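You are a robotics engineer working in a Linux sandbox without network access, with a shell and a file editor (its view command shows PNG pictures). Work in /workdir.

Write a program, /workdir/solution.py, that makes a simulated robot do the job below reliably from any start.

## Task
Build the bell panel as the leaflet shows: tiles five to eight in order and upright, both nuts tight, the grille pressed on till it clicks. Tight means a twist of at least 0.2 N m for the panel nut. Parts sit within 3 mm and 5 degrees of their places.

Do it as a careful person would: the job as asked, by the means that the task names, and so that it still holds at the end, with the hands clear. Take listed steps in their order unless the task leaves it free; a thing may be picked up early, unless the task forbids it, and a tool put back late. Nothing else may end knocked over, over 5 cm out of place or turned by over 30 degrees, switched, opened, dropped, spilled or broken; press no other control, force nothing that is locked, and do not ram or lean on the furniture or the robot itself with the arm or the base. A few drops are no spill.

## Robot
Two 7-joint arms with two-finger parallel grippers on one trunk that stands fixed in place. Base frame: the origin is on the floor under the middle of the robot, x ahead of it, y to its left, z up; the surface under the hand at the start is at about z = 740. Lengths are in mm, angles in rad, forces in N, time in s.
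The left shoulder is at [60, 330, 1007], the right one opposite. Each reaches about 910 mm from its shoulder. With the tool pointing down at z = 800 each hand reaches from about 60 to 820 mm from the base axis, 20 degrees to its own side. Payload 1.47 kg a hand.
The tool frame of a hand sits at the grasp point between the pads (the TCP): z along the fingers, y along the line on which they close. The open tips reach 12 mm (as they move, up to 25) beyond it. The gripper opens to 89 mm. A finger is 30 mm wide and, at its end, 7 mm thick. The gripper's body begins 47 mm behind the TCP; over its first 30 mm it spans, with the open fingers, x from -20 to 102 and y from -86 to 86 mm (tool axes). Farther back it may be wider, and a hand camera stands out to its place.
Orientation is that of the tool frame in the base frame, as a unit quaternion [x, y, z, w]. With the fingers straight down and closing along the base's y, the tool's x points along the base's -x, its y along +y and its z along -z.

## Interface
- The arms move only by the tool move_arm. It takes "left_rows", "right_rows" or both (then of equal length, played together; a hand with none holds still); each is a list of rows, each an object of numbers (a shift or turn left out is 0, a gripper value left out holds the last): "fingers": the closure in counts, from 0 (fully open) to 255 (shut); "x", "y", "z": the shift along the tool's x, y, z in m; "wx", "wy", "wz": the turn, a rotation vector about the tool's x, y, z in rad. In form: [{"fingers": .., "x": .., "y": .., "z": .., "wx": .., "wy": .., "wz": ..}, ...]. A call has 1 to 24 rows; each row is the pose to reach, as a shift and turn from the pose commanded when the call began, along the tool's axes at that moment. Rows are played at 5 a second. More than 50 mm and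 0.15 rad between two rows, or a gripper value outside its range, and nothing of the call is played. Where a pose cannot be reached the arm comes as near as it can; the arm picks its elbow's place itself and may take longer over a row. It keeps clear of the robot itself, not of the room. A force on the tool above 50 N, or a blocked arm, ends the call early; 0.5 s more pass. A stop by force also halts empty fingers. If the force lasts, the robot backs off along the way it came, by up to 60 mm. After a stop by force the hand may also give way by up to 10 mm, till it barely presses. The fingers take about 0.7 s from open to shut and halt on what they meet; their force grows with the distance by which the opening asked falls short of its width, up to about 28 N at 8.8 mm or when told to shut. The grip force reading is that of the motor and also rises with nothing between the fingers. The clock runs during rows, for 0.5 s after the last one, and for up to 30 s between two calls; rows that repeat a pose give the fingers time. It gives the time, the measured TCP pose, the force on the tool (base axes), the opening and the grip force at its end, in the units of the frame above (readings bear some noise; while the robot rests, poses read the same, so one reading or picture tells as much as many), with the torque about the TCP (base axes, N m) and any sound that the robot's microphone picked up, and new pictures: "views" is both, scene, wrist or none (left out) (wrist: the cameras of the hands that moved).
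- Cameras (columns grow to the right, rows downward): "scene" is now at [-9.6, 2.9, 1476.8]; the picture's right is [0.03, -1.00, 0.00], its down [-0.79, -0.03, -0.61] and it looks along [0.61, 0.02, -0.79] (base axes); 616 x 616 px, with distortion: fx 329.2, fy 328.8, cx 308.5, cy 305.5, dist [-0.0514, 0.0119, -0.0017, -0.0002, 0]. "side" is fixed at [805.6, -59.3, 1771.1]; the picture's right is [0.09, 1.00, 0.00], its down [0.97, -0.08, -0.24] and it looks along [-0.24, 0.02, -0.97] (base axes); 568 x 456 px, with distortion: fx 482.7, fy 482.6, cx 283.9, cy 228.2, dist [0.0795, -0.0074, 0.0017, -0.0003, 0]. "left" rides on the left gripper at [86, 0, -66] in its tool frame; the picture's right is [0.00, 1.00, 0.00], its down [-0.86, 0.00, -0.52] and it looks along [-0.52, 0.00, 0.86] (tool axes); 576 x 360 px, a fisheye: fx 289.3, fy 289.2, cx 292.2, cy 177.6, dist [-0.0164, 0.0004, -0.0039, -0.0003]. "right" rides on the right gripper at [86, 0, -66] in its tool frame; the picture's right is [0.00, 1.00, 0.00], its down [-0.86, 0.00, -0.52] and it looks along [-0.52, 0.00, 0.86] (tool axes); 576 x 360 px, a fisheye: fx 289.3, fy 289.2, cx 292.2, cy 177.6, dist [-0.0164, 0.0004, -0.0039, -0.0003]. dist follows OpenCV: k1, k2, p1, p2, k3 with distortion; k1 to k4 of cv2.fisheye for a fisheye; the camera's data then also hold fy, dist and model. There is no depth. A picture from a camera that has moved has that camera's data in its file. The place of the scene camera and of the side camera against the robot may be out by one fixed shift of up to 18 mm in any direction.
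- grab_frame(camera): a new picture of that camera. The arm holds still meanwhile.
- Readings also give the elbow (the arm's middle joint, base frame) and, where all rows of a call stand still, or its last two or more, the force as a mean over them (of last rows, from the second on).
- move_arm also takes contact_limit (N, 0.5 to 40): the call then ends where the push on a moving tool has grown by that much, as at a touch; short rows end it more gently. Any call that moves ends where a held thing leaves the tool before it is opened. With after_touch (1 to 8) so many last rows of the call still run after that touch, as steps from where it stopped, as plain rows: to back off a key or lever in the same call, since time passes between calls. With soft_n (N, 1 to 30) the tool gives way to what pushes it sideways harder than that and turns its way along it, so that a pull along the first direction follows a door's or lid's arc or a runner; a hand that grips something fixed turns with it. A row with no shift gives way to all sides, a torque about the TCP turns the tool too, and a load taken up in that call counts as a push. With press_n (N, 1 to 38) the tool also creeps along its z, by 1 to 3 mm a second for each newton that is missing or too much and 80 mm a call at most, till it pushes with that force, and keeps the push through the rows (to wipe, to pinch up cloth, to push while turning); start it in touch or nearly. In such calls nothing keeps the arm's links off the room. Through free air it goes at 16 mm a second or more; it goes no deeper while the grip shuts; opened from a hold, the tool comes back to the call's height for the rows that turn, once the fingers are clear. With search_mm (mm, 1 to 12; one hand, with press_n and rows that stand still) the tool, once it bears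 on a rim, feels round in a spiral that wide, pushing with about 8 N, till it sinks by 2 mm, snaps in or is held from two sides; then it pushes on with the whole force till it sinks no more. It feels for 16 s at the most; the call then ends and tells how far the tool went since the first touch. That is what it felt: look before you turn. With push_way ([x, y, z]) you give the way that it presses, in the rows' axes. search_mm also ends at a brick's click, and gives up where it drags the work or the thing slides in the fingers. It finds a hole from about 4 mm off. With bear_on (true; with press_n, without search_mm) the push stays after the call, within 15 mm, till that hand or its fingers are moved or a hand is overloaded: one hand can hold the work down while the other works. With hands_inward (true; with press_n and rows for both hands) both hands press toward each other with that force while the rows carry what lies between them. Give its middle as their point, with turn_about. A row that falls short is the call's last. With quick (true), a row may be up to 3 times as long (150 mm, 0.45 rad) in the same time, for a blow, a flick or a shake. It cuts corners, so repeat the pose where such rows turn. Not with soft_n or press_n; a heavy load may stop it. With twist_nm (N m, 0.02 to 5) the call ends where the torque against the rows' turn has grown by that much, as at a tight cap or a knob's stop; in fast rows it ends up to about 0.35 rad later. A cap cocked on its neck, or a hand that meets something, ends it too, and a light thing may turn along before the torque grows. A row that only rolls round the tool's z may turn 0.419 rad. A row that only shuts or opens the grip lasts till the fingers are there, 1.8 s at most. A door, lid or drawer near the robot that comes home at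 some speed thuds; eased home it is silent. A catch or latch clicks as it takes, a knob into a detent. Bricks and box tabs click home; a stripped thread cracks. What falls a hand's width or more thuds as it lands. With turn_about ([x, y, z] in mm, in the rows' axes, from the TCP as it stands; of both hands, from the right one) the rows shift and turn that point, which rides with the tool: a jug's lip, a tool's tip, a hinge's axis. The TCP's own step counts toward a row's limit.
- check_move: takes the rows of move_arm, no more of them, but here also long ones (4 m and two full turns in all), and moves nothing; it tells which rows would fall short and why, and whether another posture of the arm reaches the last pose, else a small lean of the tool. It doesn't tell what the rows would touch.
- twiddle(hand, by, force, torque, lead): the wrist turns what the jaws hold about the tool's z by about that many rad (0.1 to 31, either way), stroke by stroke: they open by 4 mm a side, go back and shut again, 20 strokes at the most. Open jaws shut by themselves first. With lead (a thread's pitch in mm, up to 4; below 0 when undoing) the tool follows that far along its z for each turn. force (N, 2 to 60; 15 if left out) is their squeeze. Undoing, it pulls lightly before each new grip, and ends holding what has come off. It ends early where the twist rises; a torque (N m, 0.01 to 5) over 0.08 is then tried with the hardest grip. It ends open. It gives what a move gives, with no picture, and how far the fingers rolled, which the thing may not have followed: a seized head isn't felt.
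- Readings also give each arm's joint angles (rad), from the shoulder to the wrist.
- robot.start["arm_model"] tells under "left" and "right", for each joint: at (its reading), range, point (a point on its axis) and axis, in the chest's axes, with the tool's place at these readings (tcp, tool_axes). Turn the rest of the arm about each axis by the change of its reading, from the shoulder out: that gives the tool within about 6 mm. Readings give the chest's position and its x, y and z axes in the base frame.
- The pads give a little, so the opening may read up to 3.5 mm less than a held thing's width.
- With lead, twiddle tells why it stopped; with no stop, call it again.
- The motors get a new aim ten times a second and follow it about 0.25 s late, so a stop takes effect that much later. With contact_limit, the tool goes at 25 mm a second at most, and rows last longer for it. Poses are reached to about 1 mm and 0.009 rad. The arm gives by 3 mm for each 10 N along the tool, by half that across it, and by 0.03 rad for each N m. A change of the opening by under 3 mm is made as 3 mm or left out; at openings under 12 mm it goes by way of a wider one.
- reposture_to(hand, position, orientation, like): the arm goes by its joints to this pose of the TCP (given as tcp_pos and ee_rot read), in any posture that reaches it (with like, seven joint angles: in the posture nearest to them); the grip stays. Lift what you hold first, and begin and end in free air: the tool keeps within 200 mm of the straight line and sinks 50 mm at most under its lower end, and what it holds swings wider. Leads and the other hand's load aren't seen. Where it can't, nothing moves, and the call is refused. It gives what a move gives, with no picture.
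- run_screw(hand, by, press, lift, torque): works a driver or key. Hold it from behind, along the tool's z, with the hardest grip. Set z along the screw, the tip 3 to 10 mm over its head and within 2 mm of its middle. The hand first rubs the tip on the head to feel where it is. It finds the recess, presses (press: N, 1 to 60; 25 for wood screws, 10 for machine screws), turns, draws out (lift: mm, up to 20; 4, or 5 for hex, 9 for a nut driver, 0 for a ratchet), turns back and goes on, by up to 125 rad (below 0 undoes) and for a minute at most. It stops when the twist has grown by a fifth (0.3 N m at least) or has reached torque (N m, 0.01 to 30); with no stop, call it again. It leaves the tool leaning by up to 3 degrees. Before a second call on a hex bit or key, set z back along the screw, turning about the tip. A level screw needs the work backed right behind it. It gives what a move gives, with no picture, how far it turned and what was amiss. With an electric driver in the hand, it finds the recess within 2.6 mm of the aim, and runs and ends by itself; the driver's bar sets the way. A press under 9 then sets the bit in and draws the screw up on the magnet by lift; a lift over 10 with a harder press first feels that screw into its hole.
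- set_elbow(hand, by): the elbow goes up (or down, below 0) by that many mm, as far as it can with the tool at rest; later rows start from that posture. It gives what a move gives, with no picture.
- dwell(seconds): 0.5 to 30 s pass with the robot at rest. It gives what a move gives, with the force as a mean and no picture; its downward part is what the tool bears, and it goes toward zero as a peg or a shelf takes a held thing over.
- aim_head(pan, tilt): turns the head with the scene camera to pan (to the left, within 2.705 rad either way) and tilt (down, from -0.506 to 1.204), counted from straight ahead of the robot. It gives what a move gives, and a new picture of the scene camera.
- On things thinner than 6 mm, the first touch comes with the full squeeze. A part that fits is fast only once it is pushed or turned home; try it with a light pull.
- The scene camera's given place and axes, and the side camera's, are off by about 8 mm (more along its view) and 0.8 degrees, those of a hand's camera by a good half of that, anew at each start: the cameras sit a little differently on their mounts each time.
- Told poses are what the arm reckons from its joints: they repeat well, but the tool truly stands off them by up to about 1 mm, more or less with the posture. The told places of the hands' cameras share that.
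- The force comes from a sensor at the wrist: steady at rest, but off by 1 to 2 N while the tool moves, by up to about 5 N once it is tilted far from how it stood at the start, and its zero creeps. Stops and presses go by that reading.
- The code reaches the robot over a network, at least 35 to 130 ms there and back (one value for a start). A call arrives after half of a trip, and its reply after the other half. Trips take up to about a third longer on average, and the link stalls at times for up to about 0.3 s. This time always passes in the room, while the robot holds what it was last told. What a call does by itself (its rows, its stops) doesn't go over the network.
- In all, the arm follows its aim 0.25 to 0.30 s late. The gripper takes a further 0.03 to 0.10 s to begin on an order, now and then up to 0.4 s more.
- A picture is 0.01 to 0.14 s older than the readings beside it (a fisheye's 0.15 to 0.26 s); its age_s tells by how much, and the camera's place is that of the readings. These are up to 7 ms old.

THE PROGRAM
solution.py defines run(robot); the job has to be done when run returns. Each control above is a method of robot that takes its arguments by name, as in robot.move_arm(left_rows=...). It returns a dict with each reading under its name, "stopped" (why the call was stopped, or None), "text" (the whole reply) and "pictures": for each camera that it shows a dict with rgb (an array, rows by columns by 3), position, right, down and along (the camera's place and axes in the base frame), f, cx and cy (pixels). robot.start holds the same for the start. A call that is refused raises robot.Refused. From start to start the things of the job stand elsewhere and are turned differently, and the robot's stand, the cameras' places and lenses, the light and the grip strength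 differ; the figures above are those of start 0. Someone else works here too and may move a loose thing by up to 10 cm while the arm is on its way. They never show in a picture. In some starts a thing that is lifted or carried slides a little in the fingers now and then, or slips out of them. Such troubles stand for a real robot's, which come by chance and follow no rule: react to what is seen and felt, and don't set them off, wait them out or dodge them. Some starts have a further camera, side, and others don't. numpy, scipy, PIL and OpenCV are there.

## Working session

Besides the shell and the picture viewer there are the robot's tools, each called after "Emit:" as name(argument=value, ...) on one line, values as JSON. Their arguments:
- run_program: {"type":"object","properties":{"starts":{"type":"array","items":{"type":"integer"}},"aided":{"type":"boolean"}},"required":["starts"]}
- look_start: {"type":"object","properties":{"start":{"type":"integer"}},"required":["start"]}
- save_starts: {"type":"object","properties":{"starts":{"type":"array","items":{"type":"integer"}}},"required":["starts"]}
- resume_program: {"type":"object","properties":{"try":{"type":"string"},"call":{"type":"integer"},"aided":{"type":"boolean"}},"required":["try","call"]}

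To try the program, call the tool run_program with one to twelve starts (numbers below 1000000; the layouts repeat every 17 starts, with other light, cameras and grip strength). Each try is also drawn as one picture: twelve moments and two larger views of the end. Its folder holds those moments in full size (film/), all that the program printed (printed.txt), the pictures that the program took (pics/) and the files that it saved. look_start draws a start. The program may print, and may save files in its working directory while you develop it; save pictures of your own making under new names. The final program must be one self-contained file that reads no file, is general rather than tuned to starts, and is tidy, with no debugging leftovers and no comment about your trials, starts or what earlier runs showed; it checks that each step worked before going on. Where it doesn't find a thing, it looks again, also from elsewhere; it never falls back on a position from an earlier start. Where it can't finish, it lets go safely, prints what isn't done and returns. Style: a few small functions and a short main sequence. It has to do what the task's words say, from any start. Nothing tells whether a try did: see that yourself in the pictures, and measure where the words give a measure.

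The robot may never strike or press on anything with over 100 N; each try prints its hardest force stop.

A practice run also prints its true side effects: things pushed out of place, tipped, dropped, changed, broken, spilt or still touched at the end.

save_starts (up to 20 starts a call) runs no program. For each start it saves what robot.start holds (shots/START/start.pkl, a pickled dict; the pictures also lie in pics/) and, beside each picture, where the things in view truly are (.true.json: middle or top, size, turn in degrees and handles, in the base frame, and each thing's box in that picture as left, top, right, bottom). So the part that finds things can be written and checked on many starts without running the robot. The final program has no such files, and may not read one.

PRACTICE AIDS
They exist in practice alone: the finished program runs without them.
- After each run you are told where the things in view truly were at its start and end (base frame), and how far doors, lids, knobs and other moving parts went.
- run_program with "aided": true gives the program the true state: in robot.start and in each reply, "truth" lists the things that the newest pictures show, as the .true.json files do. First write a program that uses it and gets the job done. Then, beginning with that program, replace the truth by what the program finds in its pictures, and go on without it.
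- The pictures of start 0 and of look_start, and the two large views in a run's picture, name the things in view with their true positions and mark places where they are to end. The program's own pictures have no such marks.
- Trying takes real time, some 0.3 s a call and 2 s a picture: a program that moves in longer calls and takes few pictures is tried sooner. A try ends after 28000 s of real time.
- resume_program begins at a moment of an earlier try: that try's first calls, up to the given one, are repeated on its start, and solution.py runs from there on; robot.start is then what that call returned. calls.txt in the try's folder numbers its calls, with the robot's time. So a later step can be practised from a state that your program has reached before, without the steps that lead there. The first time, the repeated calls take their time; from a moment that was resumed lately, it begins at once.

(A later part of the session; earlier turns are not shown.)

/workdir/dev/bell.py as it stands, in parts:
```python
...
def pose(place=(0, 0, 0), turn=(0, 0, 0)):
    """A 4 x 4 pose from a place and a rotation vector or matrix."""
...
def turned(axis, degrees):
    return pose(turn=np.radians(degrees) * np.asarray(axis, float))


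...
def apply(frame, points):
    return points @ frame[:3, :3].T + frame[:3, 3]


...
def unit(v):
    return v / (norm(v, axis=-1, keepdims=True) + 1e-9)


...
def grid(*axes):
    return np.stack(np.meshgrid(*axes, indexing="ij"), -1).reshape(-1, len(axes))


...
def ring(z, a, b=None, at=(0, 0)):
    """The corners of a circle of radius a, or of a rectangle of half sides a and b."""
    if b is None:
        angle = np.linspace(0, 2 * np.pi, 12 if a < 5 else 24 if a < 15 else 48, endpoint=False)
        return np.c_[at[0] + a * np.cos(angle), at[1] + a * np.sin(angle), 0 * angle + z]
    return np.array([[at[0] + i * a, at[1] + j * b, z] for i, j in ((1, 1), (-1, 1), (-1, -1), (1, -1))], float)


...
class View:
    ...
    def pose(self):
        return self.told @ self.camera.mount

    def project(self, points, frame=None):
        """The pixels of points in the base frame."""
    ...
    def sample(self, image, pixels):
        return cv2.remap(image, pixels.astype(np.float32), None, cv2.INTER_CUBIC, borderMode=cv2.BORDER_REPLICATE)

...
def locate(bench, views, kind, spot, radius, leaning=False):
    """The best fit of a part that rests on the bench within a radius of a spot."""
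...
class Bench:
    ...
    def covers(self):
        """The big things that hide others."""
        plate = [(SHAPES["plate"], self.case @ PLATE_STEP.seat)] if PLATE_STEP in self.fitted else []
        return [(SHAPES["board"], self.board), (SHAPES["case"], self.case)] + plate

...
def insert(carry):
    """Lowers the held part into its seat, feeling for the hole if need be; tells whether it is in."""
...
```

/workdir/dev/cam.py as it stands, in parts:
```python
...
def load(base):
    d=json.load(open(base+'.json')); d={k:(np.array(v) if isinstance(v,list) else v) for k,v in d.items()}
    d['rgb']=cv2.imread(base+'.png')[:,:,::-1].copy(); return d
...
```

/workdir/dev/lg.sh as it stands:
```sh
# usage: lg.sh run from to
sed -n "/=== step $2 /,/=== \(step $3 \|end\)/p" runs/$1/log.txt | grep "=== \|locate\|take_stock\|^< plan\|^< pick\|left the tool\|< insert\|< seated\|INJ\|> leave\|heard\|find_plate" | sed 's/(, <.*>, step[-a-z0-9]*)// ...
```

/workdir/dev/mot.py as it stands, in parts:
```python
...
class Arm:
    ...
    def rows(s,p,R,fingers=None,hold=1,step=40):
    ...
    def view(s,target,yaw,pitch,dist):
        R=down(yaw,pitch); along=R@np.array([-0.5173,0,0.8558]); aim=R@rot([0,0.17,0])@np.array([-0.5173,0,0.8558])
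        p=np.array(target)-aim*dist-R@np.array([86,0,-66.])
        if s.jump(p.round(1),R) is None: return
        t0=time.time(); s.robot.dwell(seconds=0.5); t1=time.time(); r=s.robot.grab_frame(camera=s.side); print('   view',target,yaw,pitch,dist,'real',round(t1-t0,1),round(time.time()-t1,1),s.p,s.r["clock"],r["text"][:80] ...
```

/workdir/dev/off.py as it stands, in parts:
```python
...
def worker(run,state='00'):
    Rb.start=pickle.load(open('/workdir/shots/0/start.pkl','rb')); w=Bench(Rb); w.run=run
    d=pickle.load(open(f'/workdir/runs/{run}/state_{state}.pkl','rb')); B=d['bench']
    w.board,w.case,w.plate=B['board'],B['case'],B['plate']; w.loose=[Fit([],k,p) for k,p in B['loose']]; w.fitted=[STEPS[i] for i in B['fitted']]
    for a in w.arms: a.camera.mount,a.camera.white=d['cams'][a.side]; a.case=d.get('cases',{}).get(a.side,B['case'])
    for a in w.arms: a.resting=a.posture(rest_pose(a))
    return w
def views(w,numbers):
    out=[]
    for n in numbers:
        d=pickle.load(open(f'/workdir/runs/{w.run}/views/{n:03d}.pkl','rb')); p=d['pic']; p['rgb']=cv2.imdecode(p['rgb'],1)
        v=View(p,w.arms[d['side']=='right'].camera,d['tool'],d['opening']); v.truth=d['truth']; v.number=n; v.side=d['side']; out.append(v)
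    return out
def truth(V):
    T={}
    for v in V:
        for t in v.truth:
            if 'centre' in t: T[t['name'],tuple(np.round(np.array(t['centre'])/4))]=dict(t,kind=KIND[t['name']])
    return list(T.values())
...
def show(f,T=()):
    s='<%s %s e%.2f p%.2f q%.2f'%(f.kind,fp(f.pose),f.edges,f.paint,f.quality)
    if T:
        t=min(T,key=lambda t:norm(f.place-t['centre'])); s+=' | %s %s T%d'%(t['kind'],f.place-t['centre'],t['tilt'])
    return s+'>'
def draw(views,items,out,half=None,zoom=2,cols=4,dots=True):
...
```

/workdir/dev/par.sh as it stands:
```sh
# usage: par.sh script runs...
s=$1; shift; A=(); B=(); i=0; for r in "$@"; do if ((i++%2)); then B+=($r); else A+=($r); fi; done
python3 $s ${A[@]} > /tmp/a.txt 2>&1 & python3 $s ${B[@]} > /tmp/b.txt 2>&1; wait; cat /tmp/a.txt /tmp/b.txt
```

View /tmp/n.png

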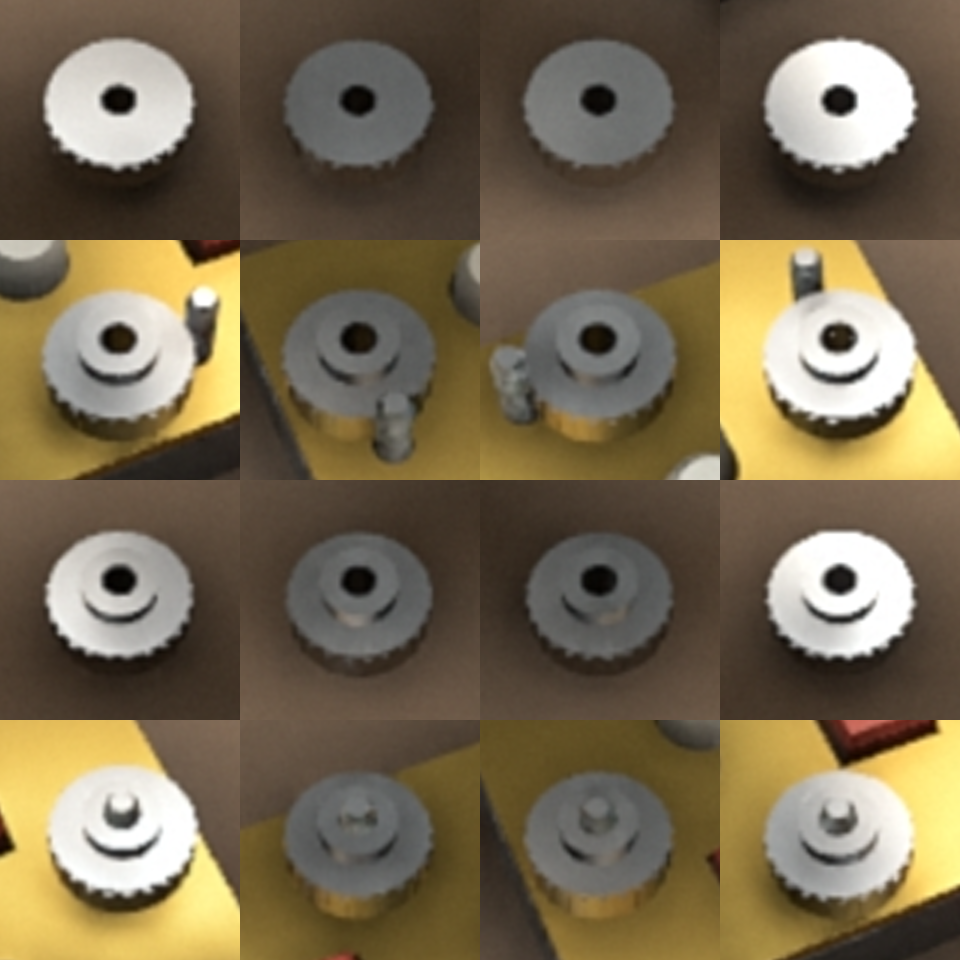

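```bash
cd /workdir && bash dev/lg.sh 027_start1016 0 1 190 | head -12; bash dev/lg.sh 027_start1016 3 4 210 | head -70
```

```text
=== step 0 speaker at call 57, clock 103, real 134, cpu 21, rss 348
  < locate 14 False <speaker [543.7 -91.3 762.4] T176 y0 e0.14 p0.31 err [34.7 15.7 -0.6] true T0 y33> cpu1
  < locate 36 False <speaker [ 522.  -108.7  763.6] T176 y0 e0.23 p0.62 err [13.  -1.7  0.6] true T0 y33> cpu2
  < locate 24 True <speaker [ 534.3 -100.3  763.1] T178 y-5 e0.19 p0.47 err [25.3  6.7  0.1] true T0 y33> cpu2
  < take_stock (v30) 4 [558.9 -85.6 763. ] cpu1 <lamp [ 496.8 -189.7  763.5] T0 y2 e0.84 p1.00 err [-0.2 -0.7  0.5] true T0 y2> <speaker [ 508.5 -106.9  763. ] T0 y152 e0.80 p0.85 err [-0.5 
  < locate 14 False <speaker [ 508.6 -107.   763. ] T0 y-5 e0.66 p0.85 err [-0.4  0.   0. ] true T0 y33> cpu1
< plan  {right speaker seat room13 w40 pitch0}
< pick  True
< insert  True
> leave ({right speaker seat room13 w40 pitch2}, 7)
  < seated  True
=== step 1 lamp at call 101, clock 197, real 232, cpu 29, rss 348
=== step 3 6 at call 179, clock 349, real 414, cpu 45, rss 348
  < locate 14 False <6 [458.7 335.8 763.5] T0 y-91 e0.85 p0.62 err [-0.3 -0.2  0.5] true T0 y-91> cpu1
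< plan  {left 6 seat room13 w20 pitch0}
< pick  True
INJECTED drop [ 3.5 -5.1  7.3]
> leave ({left 6 seat room13 w20 pitch0})
  < locate 14 False <6 [500.3 147.8 774.8] T103 y160 e0.52 p0.87 err [ -1.7  -5.2 -10.2] true T48 y-105> cpu1
  < locate 36 False <6 [500.2 147.9 774.8] T103 y160 e0.52 p0.87 err [ -1.8  -5.1 -10.2] true T48 y-105> cpu3
< plan  {left 6 toT90 room13 w26 pitch3}
< pick  False
  < locate 14 False <6 [502.9 152.  787. ] T178 y165 e0.40 p0.80 err [ 0.9 -0.   2. ] true T57 y-111> cpu1
  < locate 36 False <6 [502.8 152.  786.9] T178 y166 e0.40 p0.80 err [ 0.8 -0.   1.9] true T57 y-111> cpu3
  < locate 24 True <6 [500.1 150.2 779.5] T151 y67 e0.46 p0.89 err [-1.9 -1.8 -5.5] true T57 y-111> cpu9
  < take_stock (v76) 4 [500.3 147.8 774.8] cpu2 <button [577.5 220.5 765. ] T0 y-6 e0.75 p0.83 err [-0.5 -0.5 -0. ] true T0 y-85>
  < take_stock (v80) 8 [429.3 329.8 752. ] cpu5 <7 [582.8 445.  763.5] T0 y-127 e0.84 p0.91 err [-0.2 -1.   0.5] true T0 y-127> <8 [241.8 305.  753.5] T89 y-163 e0.89 p0.96 err [-0.2 -1.   0.5] true T90 y22> <b
  < take_stock (v88) 8 [ 430.1 -130.2  752. ] cpu3 <6 [505.2 159.1 775.9] T166 y123 e0.66 p0.88 err [ 3.2  7.1 -9.1] true T57 y-111> <grille [ 584.8 -239.5  754. ] T19 y32 e0.83 p0.97 err [ 0.8 -0.5 -1. ] true 
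  < locate 14 False <6 [501.2 152.5 787.3] T177 y165 e0.39 p0.81 err [-0.8  0.5  2.3] true T57 y-111> cpu1
  < locate 36 False <6 [501.2 152.7 787.2] T176 y165 e0.39 p0.81 err [-0.8  0.7  2.2] true T57 y-111> cpu3
  < locate 24 True <6 [500.8 152.7 778.6] T138 y90 e0.47 p0.87 err [-1.2  0.7 -6.4] true T57 y-111> cpu10
  < take_stock (v88) 8 [ 430.1 -130.2  752. ] cpu3 <grille [ 584.8 -239.5  754. ] T19 y32 e0.83 p0.97 err [ 0.8 -0.5 -1. ] true T18 y115> <nut [ 367.  -154.3  758.5] T0 y-33 e0.88 p0.84 err [ 0.  -0.3  0.5] tru
  < take_stock (v100) 24 [429.3 329.8 752. ] cpu17 <7 [583.  445.3 763.5] T0 y-128 e0.87 p0.89 err [-0.  -0.7  0.5] true T0 y-127> <8 [242.  305.  753.5] T90 y-157 e0.88 p0.98 err [ 0.  -1.   0.5] true T90 y22>
  < locate 14 False <6 [500.2 149.1 777.1] T90 y23 e0.43 p0.94 err [-1.8 -2.9 -7.9] true T57 y-111> cpu1
  < locate 36 False <6 [503.6 152.9 773.6] T98 y-32 e0.45 p0.90 err [  1.6   0.9 -11.4] true T57 y-111> cpu3
  < locate 24 True <6 [502.3 149.9 782.4] T142 y63 e0.48 p0.94 err [ 0.3 -2.1 -2.6] true T57 y-111> cpu8
  < take_stock (v100) 24 [429.3 329.8 752. ] cpu16 <7 [583.  445.3 763.5] T0 y-128 e0.87 p0.89 err [-0.  -0.7  0.5] true T0 y-127> <8 [242.  305.  753.5] T90 y-157 e0.88 p0.98 err [ 0.  -1.   0.5] true T90 y22>
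  < take_stock (v128) 24 [ 430.1 -130.2  752. ] cpu6 <grille [ 584.  -239.4  754.9] T19 y89 e0.87 p0.97 err [-0.  -0.4 -0.1] true T18 y115> <nut [ 366.9 -154.3  758.5] T0 y0 e0.83 p0.83 err [-0.1 -0.3  0.5] tru
  < take_stock (v152) 24 [429.3 329.8 752. ] cpu17 <7 [582.7 445.4 763.5] T0 y-127 e0.87 p0.91 err [-0.3 -0.6  0.5] true T0 y-127> <8 [241.9 305.3 753.6] T90 y-150 e0.88 p0.99 err [-0.1 -0.7  0.6] true T90 y22>
  < take_stock (v176) 24 [ 430.1 -130.2  752. ] cpu10 <grille [ 584.1 -239.3  755.1] T19 y0 e0.82 p0.96 err [ 0.1 -0.3  0.1] true T18 y115> <button [456.    8.9 771.3] T91 y-90 e0.64 p0.70 err [-122.  -212.1   
< plan  {left 6 toT89 room13 w20 pitch25}
< pick  False
  < locate 14 False <6 [502.6 157.8 777.3] T109 y154 e0.50 p0.82 err [-0.4  6.8 -7.7] true T69 y-114> cpu1
  < locate 36 False <6 [502.6 157.8 777.2] T109 y153 e0.50 p0.82 err [-0.4  6.8 -7.8] true T69 y-114> cpu3
  < locate 24 True <6 [502.9 150.4 779.5] T113 y40 e0.51 p0.85 err [-0.1 -0.6 -5.5] true T69 y-114> cpu8
< plan  {left 6 toT89 room13 w20 pitch13} cpu2
< pick  False
  < locate 14 False <6 [501.  150.6 786.7] T175 y58 e0.48 p0.75 err [-2.  -0.4  1.7] true T71 y-113> cpu1
  < locate 36 False <6 [502.6 152.3 786.3] T89 y-103 e0.44 p0.70 err [-0.4  1.3  1.3] true T71 y-113> cpu3
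  < locate 24 True <6 [503.7 152.  779.9] T110 y39 e0.53 p0.81 err [ 0.7  1.  -5.1] true T71 y-113> cpu9
< plan  {left 6 toT17 room13 w20 pitch31}
  < take_stock (v208) 8 [429.3 329.8 752. ] cpu4 <7 [582.7 445.1 763.5] T0 y-127 e0.86 p0.93 err [-0.3 -0.9  0.5] true T0 y-127> <8 [241.8 304.9 753.5] T88 y-160 e0.88 p0.96 err [-0.2 -1.1  0.5] true T90 y22> <
  < locate 14 False <6 [500.3 150.6 787.8] T175 y60 e0.44 p0.74 err [-2.7 -0.4  2.8] true T71 y-113> cpu1
  < locate 36 False <6 [502.7 151.  785.8] T162 y63 e0.57 p0.83 err [-0.3  0.   0.8] true T71 y-113> cpu3
< plan  {left 6 toT90 room13 w20 pitch35} cpu3
< pick  False
  < locate 14 False <6 [500.1 150.8 787.9] T175 y59 e0.46 p0.74 err [-2.9 -0.2  2.9] true T72 y-114> cpu1
  < locate 36 False <6 [500.1 150.8 787.9] T175 y59 e0.45 p0.74 err [-2.9 -0.2  2.9] true T72 y-114> cpu3
  < locate 24 True <6 [503.7 152.2 779.6] T110 y39 e0.55 p0.81 err [ 0.7  1.2 -5.4] true T72 y-114> cpu8
  < take_stock (v224) 4 [502.7 151.  785.8] cpu2 <button [577.5 220.5 765. ] T0 y-3 e0.78 p0.81 err [-0.5 -0.5  0. ] true T0 y-85>
  < take_stock (v228) 8 [429.3 329.8 752. ] cpu5 <7 [582.9 444.9 763.5] T0 y-127 e0.87 p0.93 err [-0.1 -1.1  0.5] true T0 y-127> <8 [241.9 305.  753.6] T89 y-150 e0.88 p0.95 err [-0.1 -1.   0.6] true T90 y22> <
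  < locate 14 False <6 [504.7 152.1 777.9] T105 y-145 e0.52 p0.80 err [ 1.7  1.1 -7.1] true T72 y-114> cpu1
  < locate 36 False <6 [502.8 156.3 778.6] T105 y172 e0.51 p0.78 err [-0.2  5.3 -6.4] true T72 y-114> cpu3
  < locate 24 True <6 [503.6 151.7 779.7] T111 y43 e0.51 p0.81 err [ 0.6  0.7 -5.3] true T72 y-114> cpu8
  < take_stock (v228) 8 [429.3 329.8 752. ] cpu4 <7 [582.9 444.9 763.5] T0 y-127 e0.87 p0.93 err [-0.1 -1.1  0.5] true T0 y-127> <8 [241.9 305.  753.6] T89 y-150 e0.88 p0.95 err [-0.1 -1.   0.6] true T90 y22> <
  < take_stock (v240) 8 [ 430.1 -130.2  752. ] cpu9 <grille [ 585.1 -239.5  753.6] T19 y32 e0.81 p0.95 err [ 1.1 -0.5 -0.4] true T18 y115> <nut [ 367.  -154.2  758.5] T0 y-3 e0.86 p0.84 err [ 0.  -0.2  0.5] tru
  < take_stock (v248) 24 [429.3 329.8 752. ] cpu17 <7 [582.9 445.3 763.5] T0 y-127 e0.88 p0.89 err [-0.1 -0.7  0.5] true T0 y-127> <8 [241.9 305.1 753.4] T90 y-102 e0.88 p0.98 err [-0.1 -0.9  0.4] true T90 y22>
  < take_stock (v272) 24 [ 430.1 -130.2  752. ] cpu14 <grille [ 584.1 -239.4  754.8] T19 y61 e0.88 p0.95 err [ 0.1 -0.4  0.8] true T18 y115> <nut [ 367.1 -154.5  758.5] T0 y-33 e0.83 p0.83 err [ 0.1 -0.5  0.5] 
  < take_stock (v296) 24 [429.3 329.8 752. ] cpu6 <7 [582.7 445.5 763.5] T0 y-127 e0.85 p0.90 err [-0.3 -0.5  0.5] true T0 y-127> <8 [241.8 305.3 753.9] T90 y-105 e0.87 p0.99 err [-0.2 -0.7  0.9] true T90 y22> 
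  < take_stock (v320) 24 [ 430.1 -130.2  752. ] cpu13 <grille [ 584.1 -239.4  755. ] T19 y61 e0.83 p0.95 err [ 0.1 -0.4  1. ] true T18 y115> <nut [ 307.9 -194.4  758.5] T0 y90 e0.79 p0.82 err [-0.1 -0.4  0.5] t
< plan  {left 6 toT90 room13 w20 pitch50} cpu3
< pick  False
  < locate 14 False <6 [501.3 150.  785.5] T84 y-123 e0.67 p0.99 err [-0.7  0.  -0.5] true T82 y-122> cpu1
< plan  {left 6 toT18 room13 w26 pitch36}
< pick  True
  > leave ({left 6 toT18 room13 w26 pitch36}, 13)
  < locate 14 False <6 [551.1 314.5 763.5] T0 y-150 e0.82 p0.78 err [ 0.1 -0.5  0.5] true T0 y-150> cpu1
< plan  {left 6 seat room13 w20 pitch0}
< pick  True
< insert  True
> leave ({left 6 seat room13 w20 pitch1}, 7)
  < seated  True
```

```bash
cd /workdir && sed -i 's/(8\[34\]\[.\\d\]\*)/(8[3-6][.\\d]*)/' dev/e_close.py && grep -n "8\[3-6\]" dev/e_close.py | cut -c1-60; export OMP_NUM_THREADS=1; time bash dev/par.sh dev/e_close.py runs/027* | grep -v "^(" | cut -c1-170; bash dev/lg.sh 027_start1016 7 8 210 | head -24
```

```text
10:        m=re.match(r'\s*< look_round \((?:, )?\[([^\]]*)\
027_start1007 [166, 167, 168, 169] <nut [ 469.2 -171.8  782.4] T1 y0 e0.77 p0.80 q0.77 | nut [ 0.2  0.2 -3.6] T180>
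027_start1007 [170, 171, 172, 173] <nut [ 490.3 -267.6  754.4] T1 y0 e0.80 p0.80 q0.80 | nut [ 0.3 -0.6 -3.6] T180>
027_start1007 [174, 175, 176, 177] <nut [ 490.7 -267.   754.4] T2 y0 e0.78 p0.80 q0.78 | nut [ 0.7 -0.  -3.6] T180>
027_start1007 [178, 179, 180, 181] <nut [ 490.8 -267.6  754.4] T2 y-0 e0.80 p0.81 q0.80 | nut [ 0.8 -0.6 -3.6] T180>
027_start1007 [182, 183, 184, 185] <nut [ 495.7 -266.6  754.2] T2 y-1 e0.79 p0.80 q0.79 | nut [ 0.7 -0.6 -3.8] T180>
027_start1007 [186, 187, 188, 189] <nut [ 490.9 -267.1  754.3] T2 y0 e0.80 p0.81 q0.80 | nut [ 0.9 -0.1 -3.7] T180>
027_start1007 [190, 191, 192, 193] <nut [ 490.2 -267.3  754.6] T2 y0 e0.80 p0.80 q0.80 | nut [ 1.2 -0.3 -3.4] T180>
027_start1007 [199, 200, 201, 202] <nut [ 484.3 -172.6  782.7] T1 y-5 e0.70 p0.43 q0.43 | nut [ 1.3  0.4 -3.3] T180>
027_start1007 [207, 208, 209, 210] <nut [ 484.1 -172.7  782.4] T1 y-3 e0.77 p0.53 q0.65 | nut [ 1.1  0.3 -3.6] T180>
027_start1007 [211, 212, 213, 214] <nut [ 482.8 -172.9  782.5] T0 y-5 e0.77 p0.54 q0.66 | nut [ 0.8  0.1 -3.5] T180>
027_start1007 [215, 216, 217, 218] <nut [ 480.8 -173.2  782.6] T0 y-0 e0.77 p0.50 q0.60 | nut [ 0.8 -0.2 -3.4] T180>
027_start1007 [219, 220, 221, 222] <nut [ 478.6 -173.4  782.8] T0 y-4 e0.80 p0.56 q0.73 | nut [ 0.6 -0.4 -3.2] T180>
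027_start1007 [223, 224, 225, 226] <nut [ 478.  -173.5  782.5] T1 y-5 e0.78 p0.52 q0.64 | nut [ 1.  -0.5 -3.5] T180>
027_start1007 [227, 228, 229, 230] <nut [ 477.4 -173.4  782.5] T0 y-4 e0.76 p0.50 q0.59 | nut [ 0.4 -0.4 -3.5] T180>
027_start1016 [48, 49, 50, 51] <lamp [501.6  95.  782.1] T88 y-96 e0.48 p0.76 q0.48 | lamp [-2.4 -1.  -5.9] T33>
027_start1016 [68, 69, 70, 71] <6 [500.2 147.8 774.8] T103 y159 e0.52 p0.88 q0.52 | 6 [ -1.8  -5.2 -10.2] T48>
027_start1016 [72, 73, 74, 75] <6 [502.9 152.  787.1] T178 y165 e0.40 p0.79 q0.40 | 6 [ 0.9 -0.   2.1] T57>
027_start1016 [96, 97, 98, 99] <6 [503.2 152.2 787.4] T176 y166 e0.41 p0.79 q0.41 | 6 [1.2 0.2 2.4] T57>
027_start1016 [124, 125, 126, 127] <6 [500.2 149.1 777.1] T89 y-11 e0.42 p0.95 q0.42 | 6 [-1.8 -2.9 -7.9] T57>
027_start1016 [200, 201, 202, 203] <6 [502.5 157.8 777.3] T109 y154 e0.50 p0.81 q0.50 | 6 [-0.5  6.8 -7.7] T69>
027_start1016 [204, 205, 206, 207] <6 [501.  150.6 786.7] T175 y58 e0.47 p0.76 q0.47 | 6 [-2.  -0.4  1.7] T71>
027_start1016 [216, 217, 218, 219] <6 [502.6 151.  785.8] T162 y63 e0.59 p0.83 q0.59 | 6 [-0.4  0.   0.8] T71>
027_start1016 [220, 221, 222, 223] <6 [500.1 150.8 787.9] T175 y59 e0.45 p0.74 q0.45 | 6 [-2.9 -0.2  2.9] T72>
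027_start1016 [236, 237, 238, 239] <6 [504.7 152.1 777.8] T104 y-146 e0.51 p0.80 q0.51 | 6 [ 1.7  1.1 -7.2] T72>
027_start1009 [104, 105, 106, 107] <button [557.5 199.  789. ] T0 y-5 e0.37 p0.75 q0.37 | button [-1.5 -2.   5. ] T36>
027_start1014 [148, 149, 150, 151] <nut [589.1 192.2 765.5] T84 y179 e0.51 p0.72 q0.51 | nut [ 0.1 -2.8  0.5] T70>
027_start1019 [64, 65, 66, 67] <lamp [670.  217.1 764.4] T0 y1 e0.89 p0.99 q0.89 | lamp [0.  0.1 1.4] T180>
=== step 7 button at call 1055, clock 2094, real 2208, cpu 338, rss 394
  < locate 14 False <button [455.6   9.2 772. ] T92 y-86 e0.53 p0.50 err [  -7.4 -180.8   -5. ] true T0 y-79> cpu1
  < locate 36 False <button [455.7  10.1 771.9] T94 y-95 e0.55 p0.51 err [  -7.3 -179.9   -5.1] true T0 y-79> cpu2
  < locate 24 True <button [455.6   9.2 772. ] T92 y-86 e0.53 p0.50 err [  -7.4 -180.8   -5. ] true T0 y-79> cpu5
  < take_stock (v392) 4 [456.    9.2 771.2] cpu5 <button [457.7 146.5 772. ] T84 y-43 e0.56 p0.70 err [ -5.3 -43.5  -5. ] true T0 y-79>
  < locate 14 False <button [465.7 156.5 772.8] T94 y146 e0.38 p0.46 err [  2.7 -33.5  -4.2] true T0 y-79> cpu1
  < locate 36 False <button [464.3 158.3 773.4] T89 y166 e0.40 p0.51 err [  1.3 -31.7  -3.6] true T0 y-79> cpu2
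  < locate 24 True <button [464.3 158.1 773.5] T89 y165 e0.41 p0.50 err [  1.3 -31.9  -3.5] true T0 y-79> cpu5
  < take_stock (v392) 4 [456.    9.2 771.2] cpu5 <button [468.  146.6 772.2] T94 y59 e0.49 p0.59 err [  5.  -43.4  -4.8] true T0 y-79>
  < locate 14 False <button [469.4 151.5 772.5] T95 y87 e0.47 p0.52 err [  6.4 -38.5  -4.5] true T0 y-79> cpu1
  < locate 36 False <button [468.2 147.9 772.8] T91 y53 e0.43 p0.54 err [  5.2 -42.1  -4.2] true T0 y-79> cpu2
  < locate 24 True <button [468.2 147.9 773. ] T91 y55 e0.43 p0.54 err [  5.2 -42.1  -4. ] true T0 y-79> cpu5
  < take_stock (v392) 4 [456.    9.2 771.2] cpu5
  < locate 14 False <button [483.8 373.7 765. ] T0 y-19 e0.68 p0.94 err [-0.2 -0.3  0. ] true T0 y-66> cpu0
< plan  {left button seat room13 w16 pitch0}
< pick  True
INJECTED drop [19.2  4.7 10.5]
> leave ({left button seat room13 w16 pitch0})
  < locate 14 False <button [470.2 142.  800. ] T0 y-2 e0.33 p0.25 err [-6.8 12.  14. ] true T100 y66> cpu1
  < locate 36 False <button [476.9 129.5 785.7] T100 y66 e0.75 p0.92 err [-0.1 -0.5 -0.3] true T100 y66> cpu2
< plan  {left button toT89 room13 w20 pitch10}
< pick  True
  .1137 t2274 move l [454.  320.7 798.8] o0.0 STOP stopped in row 14 (left hand): the held thing left the tool; the commanded pose is now the measured one ODD {'stopped in row 14 (left hand)': 'the held thing l
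  > leave ({left button toT89 room13 w20 pitch10})
real	1m15.010s
user	1m58.501s
sys	0m2.024s
```

```bash
cd /workdir; bash dev/lg.sh 027_start1019 1 2 190; sed -n "/=== step 1 /,/=== step 2 /p" runs/027_start1019/log.txt | grep look_round | cut -c1-120; cat > /tmp/l.py <<'E'
import sys; sys.path.insert(0,'/workdir/dev')
from off import *
import re
w=worker('027_start1019','01'); rows=[]
log=open('runs/027_start1019/log.txt').read().split('=== step 1 ')[1].split('=== step 2 ')[0]
for m in re.finditer(r'look_round \(, \[([^\]]*)\], (8[3-6][.\d]*)\) \((v.*)\)',log):
    V=views(w,[int(x) for x in re.findall(r'v(\d+)',m[3])]); t=[t for t in truth(V) if t['kind']=='lamp'][0]; print(m[3],t['centre'],t['tilt'],t['yaw'])
    rows.append(draw(V,[('lamp',pose(t['centre']))],None,half=50,zoom=3,dots=False))
cv2.imwrite('/tmp/n.png',np.vstack(rows))
E
python3 /tmp/l.py
```

```text
=== step 1 lamp at call 115, clock 225, real 247, cpu 23, rss 352
  < locate 14 False <lamp [ 654.  -254.   763.5] T0 y163 e0.75 p0.95 err [-0.   0.   0.5] true T0 y163> cpu1
< plan  {right lamp seat room13 w12 pitch0}
< pick  True
INJECTED drop [ 14.5 -17.3  10.6]
> leave ({right lamp seat room13 w12 pitch0})
  < locate 14 False <lamp [691.1 -13.2 791.5] T90 y-58 e0.38 p0.13 err [-44.9   3.8  33.5] true T90 y89> cpu1
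  < locate 36 False <lamp [713.1 -19.1 756.6] T88 y91 e0.36 p0.08 err [-22.9  -2.1  -1.4] true T90 y89> cpu3
  < locate 24 True <lamp [707.6 -18.  788.7] T21 y90 e0.33 p0.25 err [-28.4  -1.   30.7] true T90 y89> cpu6
  < take_stock (v52) 4 [685.  -17.1 788. ] cpu1 <lamp [736.1 -17.4 759. ] T86 y89 e0.64 p0.71 err [ 0.1 -0.4  1. ] true T90 y89>
  < locate 14 False <lamp [736.1 -17.4 758.4] T93 y89 e0.75 p0.68 err [ 0.1 -0.4  0.4] true T90 y89> cpu1
< plan  {right lamp toT90 room13 w32 pitch15}
< pick  True
  > leave ({right lamp toT90 room13 w32 pitch15}, 13)
  < locate 14 False <lamp [641.1 185.6 758.7] T89 y120 e0.88 p0.98 err [ 0.1 -0.4  0.7] true T90 y120> cpu1
< plan  {left lamp toT6 room13 w32 pitch15}
< pick  True
  > leave ({left lamp toT6 room13 w32 pitch15}, 13)
  < locate 14 False <lamp [670.  217.1 764.4] T0 y1 e0.89 p0.98 err [0.  0.1 1.4] true T180 y1> cpu1
< plan  {left lamp seat room13 w12 pitch0}
< pick  True
< insert  True
> leave ({left lamp seat room13 w12 pitch0}, 7)
  < seated  True
=== step 2 5 at call 229, clock 460, real 490, cpu 43, rss 352
  < look_round (, [ 654.4 -253.9  763.5], 832) (v40, v41, v42, v43)
  < look_round (, [635.3  -0.2 776. ], 890) (v44, v45, v46, v47)
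  < look_round (, [685.  -17.1 788. ], 856.00) (v48, v49, v50, v51)
  < look_round (, [685.  -17.1 788. ], 900) (v52, v53, v54, v55)
  < look_round (, [736.1 -17.4 759. ], 832) (v56, v57, v58, v59)
  < look_round (, [640.2 185.6 758.7], 832) (v60, v61, v62, v63)
  < look_round (, [669.9 216.4 764. ], 832) (v64, v65, v66, v67)
v40, v41, v42, v43 [654.0, -254.0, 763.0] 0 163.0
v48, v49, v50, v51 [736.0, -17.0, 758.0] 90 89.0
v56, v57, v58, v59 [736.0, -17.0, 758.0] 90 89.0
v60, v61, v62, v63 [641.0, 186.0, 758.0] 90 120.0
v64, v65, v66, v67 [670.0, 217.0, 763.0] 180 1.0
```

View /tmp/n.png

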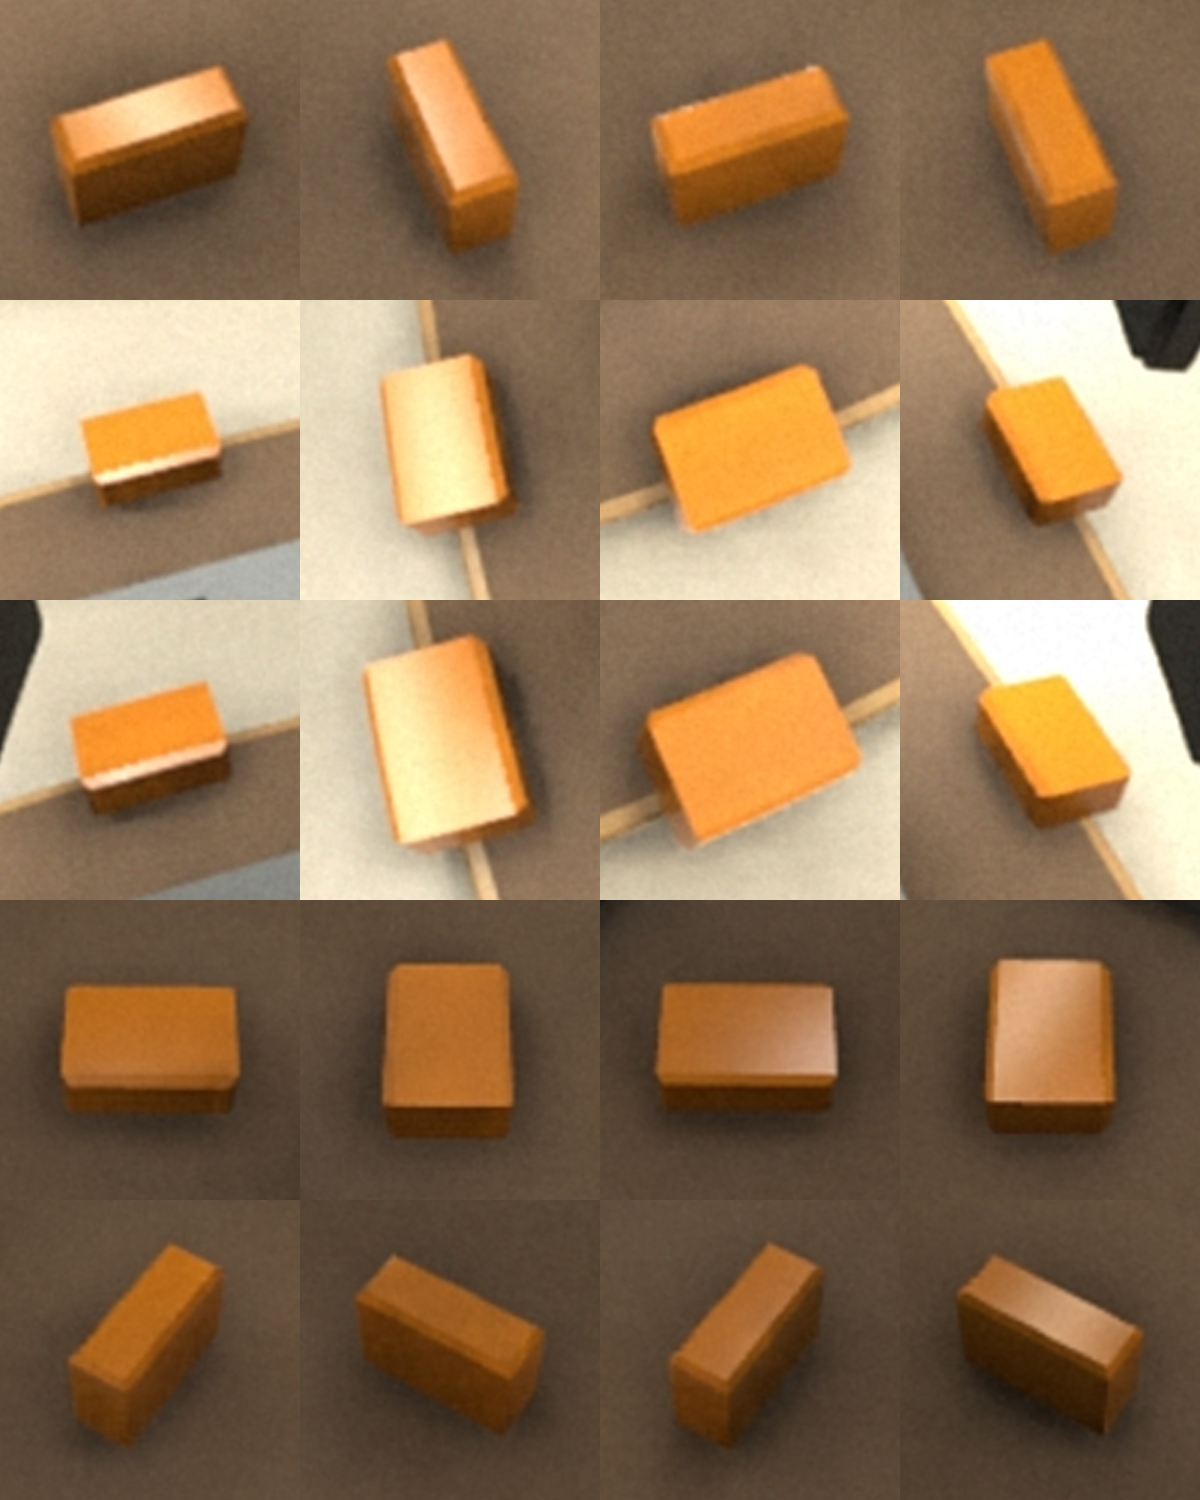

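```bash
cd /workdir && cat > dev/lampset.py <<'E'
import sys,re; sys.path.insert(0,'/workdir/dev')
from off import *
out=[]
for run in sorted(glob.glob('runs/0[12]*/log.txt')):
    name=run.split('/')[1]; text=open(run).read()
    if '=== step 1 ' not in text or not os.path.exists(f'runs/{name}/state_01.pkl'): continue
    log=text.split('=== step 1 ')[1].split('=== step 2 ')[0]
    try: w=worker(name,'01')
    except Exception as e: continue
    for m in re.finditer(r'look_round \((?:, )?\[([^\]]*)\], (8[3-6][.\d]*)\) \((v.*)\)',log):
        ns=[int(x) for x in re.findall(r'v(\d+)',m[3])]; V=views(w,ns); T=[t for t in truth(V) if t['kind']=='lamp']
        if len(T)!=1: continue
        t=T[0]; f=locate(w,V,'lamp',np.array(t['centre'],float),8)
        if f.quality>0.55 and norm(f.place-t['centre'])<3:
            out.append((name,ns,f.pose,t['tilt'])); print(name,int(name.split('start')[1])%17,ns[0],show(f,[t]),f.pose[:3,2],flush=True)
pickle.dump(out,open('/tmp/lamps.pkl','wb'))
E
python3 dev/lampset.py | cut -c1-170; python3 dev/sum.py runs/01[5-9]* runs/027* | tr ' ' '\n' | grep SLIP | grep -v "^grille" | sed 's/\[.*//' | sort | uniq -c
```

```text
013_start17 0 32 <lamp [ 634.  -379.2  751.5] T0 y165 e0.70 p0.69 q0.70 | lamp [-0.  -0.2 -0.5] T0> [0. 0. 1.]
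013_start19 2 36 <lamp [ 576.6 -195.3  763.5] T0 y124 e0.71 p0.88 q0.71 | lamp [ 0.6 -0.3  0.5] T0> [0. 0. 1.]
013_start21 4 32 <lamp [ 462.  -414.4  746.1] T91 y2 e0.82 p0.88 q0.82 | lamp [1.  1.6 0.1] T90> [ 0. -1. -0.]
013_start21 4 36 <lamp [ 486.  -266.   764.4] T0 y30 e0.85 p0.96 q0.85 | lamp [0.  1.  1.4] T0> [-0.  0.  1.]
015_start34 0 32 <lamp [ 633.4 -378.8  751.5] T0 y165 e0.78 p0.62 q0.78 | lamp [-0.6  0.2 -0.5] T0> [0. 0. 1.]
015_start36 2 36 <lamp [ 576.7 -195.7  763.5] T0 y124 e0.74 p0.77 q0.74 | lamp [ 0.7 -0.7  0.5] T0> [0. 0. 1.]
015_start38 4 32 <lamp [ 461.4 -415.2  746.2] T92 y1 e0.84 p0.86 q0.84 | lamp [0.4 0.8 0.2] T90> [ 0. -1. -0.]
015_start38 4 36 <lamp [ 459.4 -359.2  763.5] T0 y0 e0.81 p0.97 q0.81 | lamp [-0.6 -0.2  0.5] T0> [0. 0. 1.]
015_start39 5 36 <lamp [ 635.  -317.7  751.5] T0 y5 e0.78 p0.64 q0.78 | lamp [-0.   0.3 -0.5] T0> [-0.  0.  1.]
015_start39 5 40 <lamp [ 521.2 -136.5  763.5] T0 y0 e0.77 p0.99 q0.77 | lamp [0.2 0.5 0.5] T0> [ 0. -0.  1.]
015_start42 8 32 <lamp [ 620.8 -322.6  746.1] T91 y-40 e0.78 p0.89 q0.78 | lamp [0.8 1.4 0.1] T90> [-0.6 -0.8 -0. ]
015_start42 8 36 <lamp [ 458.6 -164.6  763.5] T0 y30 e0.85 p0.96 q0.85 | lamp [-0.4  1.4  0.5] T0> [-0. -0.  1.]
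015_start50 16 32 <lamp [ 654.  -254.6  763.5] T0 y163 e0.74 p0.95 q0.74 | lamp [-0.  -0.6  0.5] T0> [-0. -0.  1.]
018_start52 1 32 <lamp [ 587.1 -213.4  763.5] T0 y57 e0.76 p0.95 q0.76 | lamp [-0.9 -0.4  0.5] T0> [0. 0. 1.]
018_start54 3 32 <lamp [ 560.7 -365.1  763.5] T0 y86 e0.81 p0.96 q0.81 | lamp [-0.3 -0.1  0.5] T0> [0. 0. 1.]
018_start57 6 40 <lamp [ 597.2 -168.8  763.5] T0 y127 e0.74 p0.91 q0.74 | lamp [ 0.2 -0.8  0.5] T0> [0. 0. 1.]
018_start57 6 44 <lamp [590.3 -37.  763.5] T0 y120 e0.79 p0.99 q0.79 | lamp [ 0.3 -1.   0.5] T0> [ 0. -0.  1.]
018_start58 7 32 <lamp [ 590.1 -367.7  751.5] T0 y165 e0.75 p0.74 q0.75 | lamp [ 0.1  0.3 -0.5] T0> [0. 0. 1.]
018_start60 9 32 <lamp [ 476.1 -166.2  763.5] T0 y84 e0.78 p0.98 q0.78 | lamp [ 0.1 -0.2  0.5] T0> [ 0. -0.  1.]
018_start61 10 32 <lamp [ 439.8 -294.1  763.5] T0 y-4 e0.74 p0.86 q0.74 | lamp [-0.2  0.9  0.5] T0> [0. 0. 1.]
019_start62 11 32 <lamp [ 552.4 -319.1  745.9] T95 y49 e0.76 p0.79 q0.76 | lamp [-0.6  0.9 -0.1] T90> [ 0.8 -0.6 -0.1]
019_start62 11 36 <lamp [ 500.1 -136.1  758.5] T90 y49 e0.69 p0.97 q0.69 | lamp [-0.9  0.9  0.5] T90> [ 0.8 -0.7  0. ]
019_start63 12 32 <lamp [ 445.3 -278.4  763.5] T0 y131 e0.70 p0.95 q0.70 | lamp [0.3 0.6 0.5] T0> [0. 0. 1.]
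019_start64 13 40 <lamp [ 496.6 -188.7  763.5] T0 y2 e0.80 p0.92 q0.80 | lamp [-0.4  0.3  0.5] T0> [-0.  0.  1.]
019_start65 14 32 <lamp [ 514.6 -384.6  763.5] T0 y32 e0.83 p0.97 q0.83 | lamp [-0.4  0.4  0.5] T0> [-0.  0.  1.]
019_start66 15 32 <lamp [ 628.  -221.   764.3] T1 y144 e0.85 p0.93 q0.85 | lamp [-0.  -0.   1.3] T0> [0. 0. 1.]
019_start66 15 36 <lamp [550.1 -85.4 763.5] T0 y150 e0.71 p0.99 q0.71 | lamp [0.1 0.6 0.5] T0> [0. 0. 1.]
019_start72 4 32 <lamp [ 460.8 -415.4  746.2] T91 y1 e0.81 p0.90 q0.81 | lamp [-0.2  0.6  0.2] T90> [ 0. -1. -0.]
019_start72 4 36 <lamp [ 459.1 -359.1  763.5] T0 y-0 e0.77 p0.97 q0.77 | lamp [-0.9 -0.1  0.5] T0> [ 0. -0.  1.]
027_start1007 4 32 <lamp [ 462.  -415.8  746.1] T90 y1 e0.81 p0.91 q0.81 | lamp [1.  0.2 0.1] T90> [ 0. -1. -0.]
027_start1007 4 36 <lamp [ 460.5 -359.7  763.5] T0 y-0 e0.81 p0.96 q0.81 | lamp [ 0.5 -0.7  0.5] T0> [-0. -0.  1.]
027_start1009 6 32 <lamp [ 619.5 -109.8  764.5] T0 y148 e0.90 p1.00 q0.90 | lamp [-0.5  0.2  1.5] T0> [0. 0. 1.]
027_start1009 6 40 <lamp [ 619.5 -109.7  764.4] T0 y148 e0.82 p0.87 q0.82 | lamp [-0.5  0.3  1.4] T0> [0. 0. 1.]
027_start1011 8 32 <lamp [ 620.3 -324.1  746.1] T92 y-40 e0.70 p0.87 q0.70 | lamp [ 0.3 -0.1  0.1] T90> [-0.6 -0.8 -0. ]
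027_start1011 8 36 <lamp [ 460.8 -166.2  764.8] T0 y2 e0.77 p0.97 q0.77 | lamp [ 0.8 -0.2  1.8] T0> [0. 0. 1.]
027_start1014 11 40 <lamp [ 552.4 -319.9  746.2] T92 y49 e0.78 p0.85 q0.78 | lamp [-0.6  0.1  0.2] T90> [ 0.8 -0.6 -0. ]
027_start1014 11 44 <lamp [ 499.2 -136.3  758.9] T89 y49 e0.73 p0.98 q0.73 | lamp [-0.8 -0.3  0.9] T90> [ 0.8 -0.6  0. ]
027_start1014 11 48 <lamp [ 499.7 -136.7  764.3] T0 y31 e0.86 p0.98 q0.86 | lamp [-0.3  0.3  1.3] T0> [0. 0. 1.]
027_start1016 13 40 <lamp [ 496.7 -189.2  764.4] T1 y2 e0.82 p0.97 q0.82 | lamp [-0.3 -0.2  1.4] T0> [-0.  0.  1.]
027_start1019 16 40 <lamp [ 654.  -254.   763.5] T0 y163 e0.76 p0.95 q0.76 | lamp [-0.   0.   0.5] T0> [-0. -0.  1.]
027_start1019 16 48 <lamp [735.7 -17.5 758.6] T95 y89 e0.72 p0.70 q0.72 | lamp [-0.3 -0.5  0.6] T90> [ 1.  -0.  -0.1]
027_start1019 16 56 <lamp [736.1 -17.4 758.4] T93 y89 e0.75 p0.68 q0.75 | lamp [ 0.1 -0.4  0.4] T90> [ 1. -0. -0.]
027_start1019 16 60 <lamp [641.1 185.6 758.7] T89 y120 e0.88 p0.98 q0.88 | lamp [ 0.1 -0.4  0.7] T90> [0.9 0.5 0. ]
027_start1019 16 64 <lamp [670.  217.1 764.4] T0 y1 e0.89 p0.99 q0.89 | lamp [0.  0.1 1.4] T180> [ 0. -0.  1.]
      1 5
      3 7
      1 8
      5 button
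      7 nut
      4 plate
      1 speaker
```

```bash
cd /workdir && cat > dev/lampgeo.py <<'E'
import sys; sys.path.insert(0,'/workdir/dev')
from off import *
np.set_printoptions(precision=2)
D=[]
for name,ns,f,T in pickle.load(open('/tmp/lamps.pkl','rb')):
    w=worker(name,'01')
    if name=='027_start1019' and ns[0]>40: f=f@turned(X,180)
    D.append((name,ns[0],views(w,ns),f,w.covers(),T))
class Creased(Shape):
    def seen_edges(self, eye):
        point, stride, n, m = self.edges.transpose(1, 0, 2)
        way = unit(eye - point)
        a, b = (way * n).sum(1), (way * m).sum(1)
        keep = (a * b < 0) | (np.maximum(a, b) > 0.1)
        return point[keep], stride[keep]
def rings(p):
    a,c,h0,i0,z1,z2,i2=p
    return [ring(-11.5,a-i0,c-i0),ring(-11.5+h0,a,c),ring(z1,a,c),ring(z2,a-i2,c-i2)]
def faces(p):
    r=np.array(rings(p)); n=np.roll(r,-1,1)
    return np.concatenate([r[:1,::-1],np.stack([r[:-1],n[:-1],n[1:],r[1:]],2).reshape(-1,4,3),r[-1:]])
def layers(view,F,frame,box,blur):
    x0,y0,W,H=box; K=8; ids=np.zeros((H*K,W*K),np.uint8)
    P=apply(frame,F); px=(view.project(P)-(x0,y0)+0.5)*K-0.5
    front=(np.cross(P[:,1]-P[:,0],P[:,2]-P[:,1])*(view.pose[:3,3]-P[:,0])).sum(1)>0
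    for i in np.flatnonzero(front): cv2.fillConvexPoly(ids,np.int32(np.round(px[i]*16)),int(i+1),shift=4)
    return np.stack([cv2.GaussianBlur(cv2.resize((ids==i).astype(np.float32),(W,H),interpolation=cv2.INTER_AREA),(0,0),blur) for i in [0,*np.flatnonzero(front)+1]],-1)
if __name__=='__main__':
    ims=[]
    for name,n,V,f,cov,T in D:
        if T!=90: continue
        up=np.sign(f[2,1]); face=apply(f,grid(np.arange(-20,20,.1),[6*up],np.arange(-16,16,.1))).reshape(400,320,3)
        im=np.mean([v.sample(v.picture['rgb'],v.project(face)) for v in V],0); ims.append(im)
    m=np.mean(ims,0); g=norm(np.diff(np.log(np.array(ims)+20)[:,80:320].mean(1),axis=1),axis=2).mean(0)
    print([(round(z,1),round(v*1000)) for z,v in zip(np.arange(-15.95,16,.1),g) if 7.5<abs(z)<14.5][::3])
    cv2.imwrite('/tmp/n.png',np.vstack([np.hstack([m]+ims[:3]),np.hstack(ims[3:7]),np.hstack(ims[-4:])])[:,:,::-1])
E
python3 dev/lampgeo.py | sed 's/np.float64//g'
```

```text
[((-14.5), 6), ((-14.2), 3), ((-13.9), 4), ((-13.6), 7), ((-13.3), 10), ((-13.0), 14), ((-12.7), 19), ((-12.4), 25), ((-12.1), 33), ((-11.8), 40), ((-11.5), 43), ((-11.2), 42), ((-10.9), 39), ((-10.6), 34), ((-10.3), 29), ((-10.0), 23), ((-9.7), 16), ((-9.4), 9), ((-9.1), 5), ((-8.8), 4), ((-8.5), 2), ((-8.2), 1), ((-7.9), 1), ((-7.6), 1), ((7.7), 2), ((8.0), 3), ((8.3), 5), ((8.6), 8), ((8.9), 16), ((9.2), 27), ((9.5), 33), ((9.8), 28), ((10.1), 17), ((10.4), 23), ((10.7), 31), ((11.0), 31), ((11.3), 29), ((11.6), 25), ((11.9), 22), ((12.2), 19), ((12.5), 17), ((12.8), 14), ((13.1), 12), ((13.4), 11), ((13.7), 11), ((14.0), 10), ((14.3), 9)][ WARN:0@3.405] global loadsave.cpp:1063 imwrite_ Unsupported depth image for selected encoder is fallbacked to CV_8U.
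```

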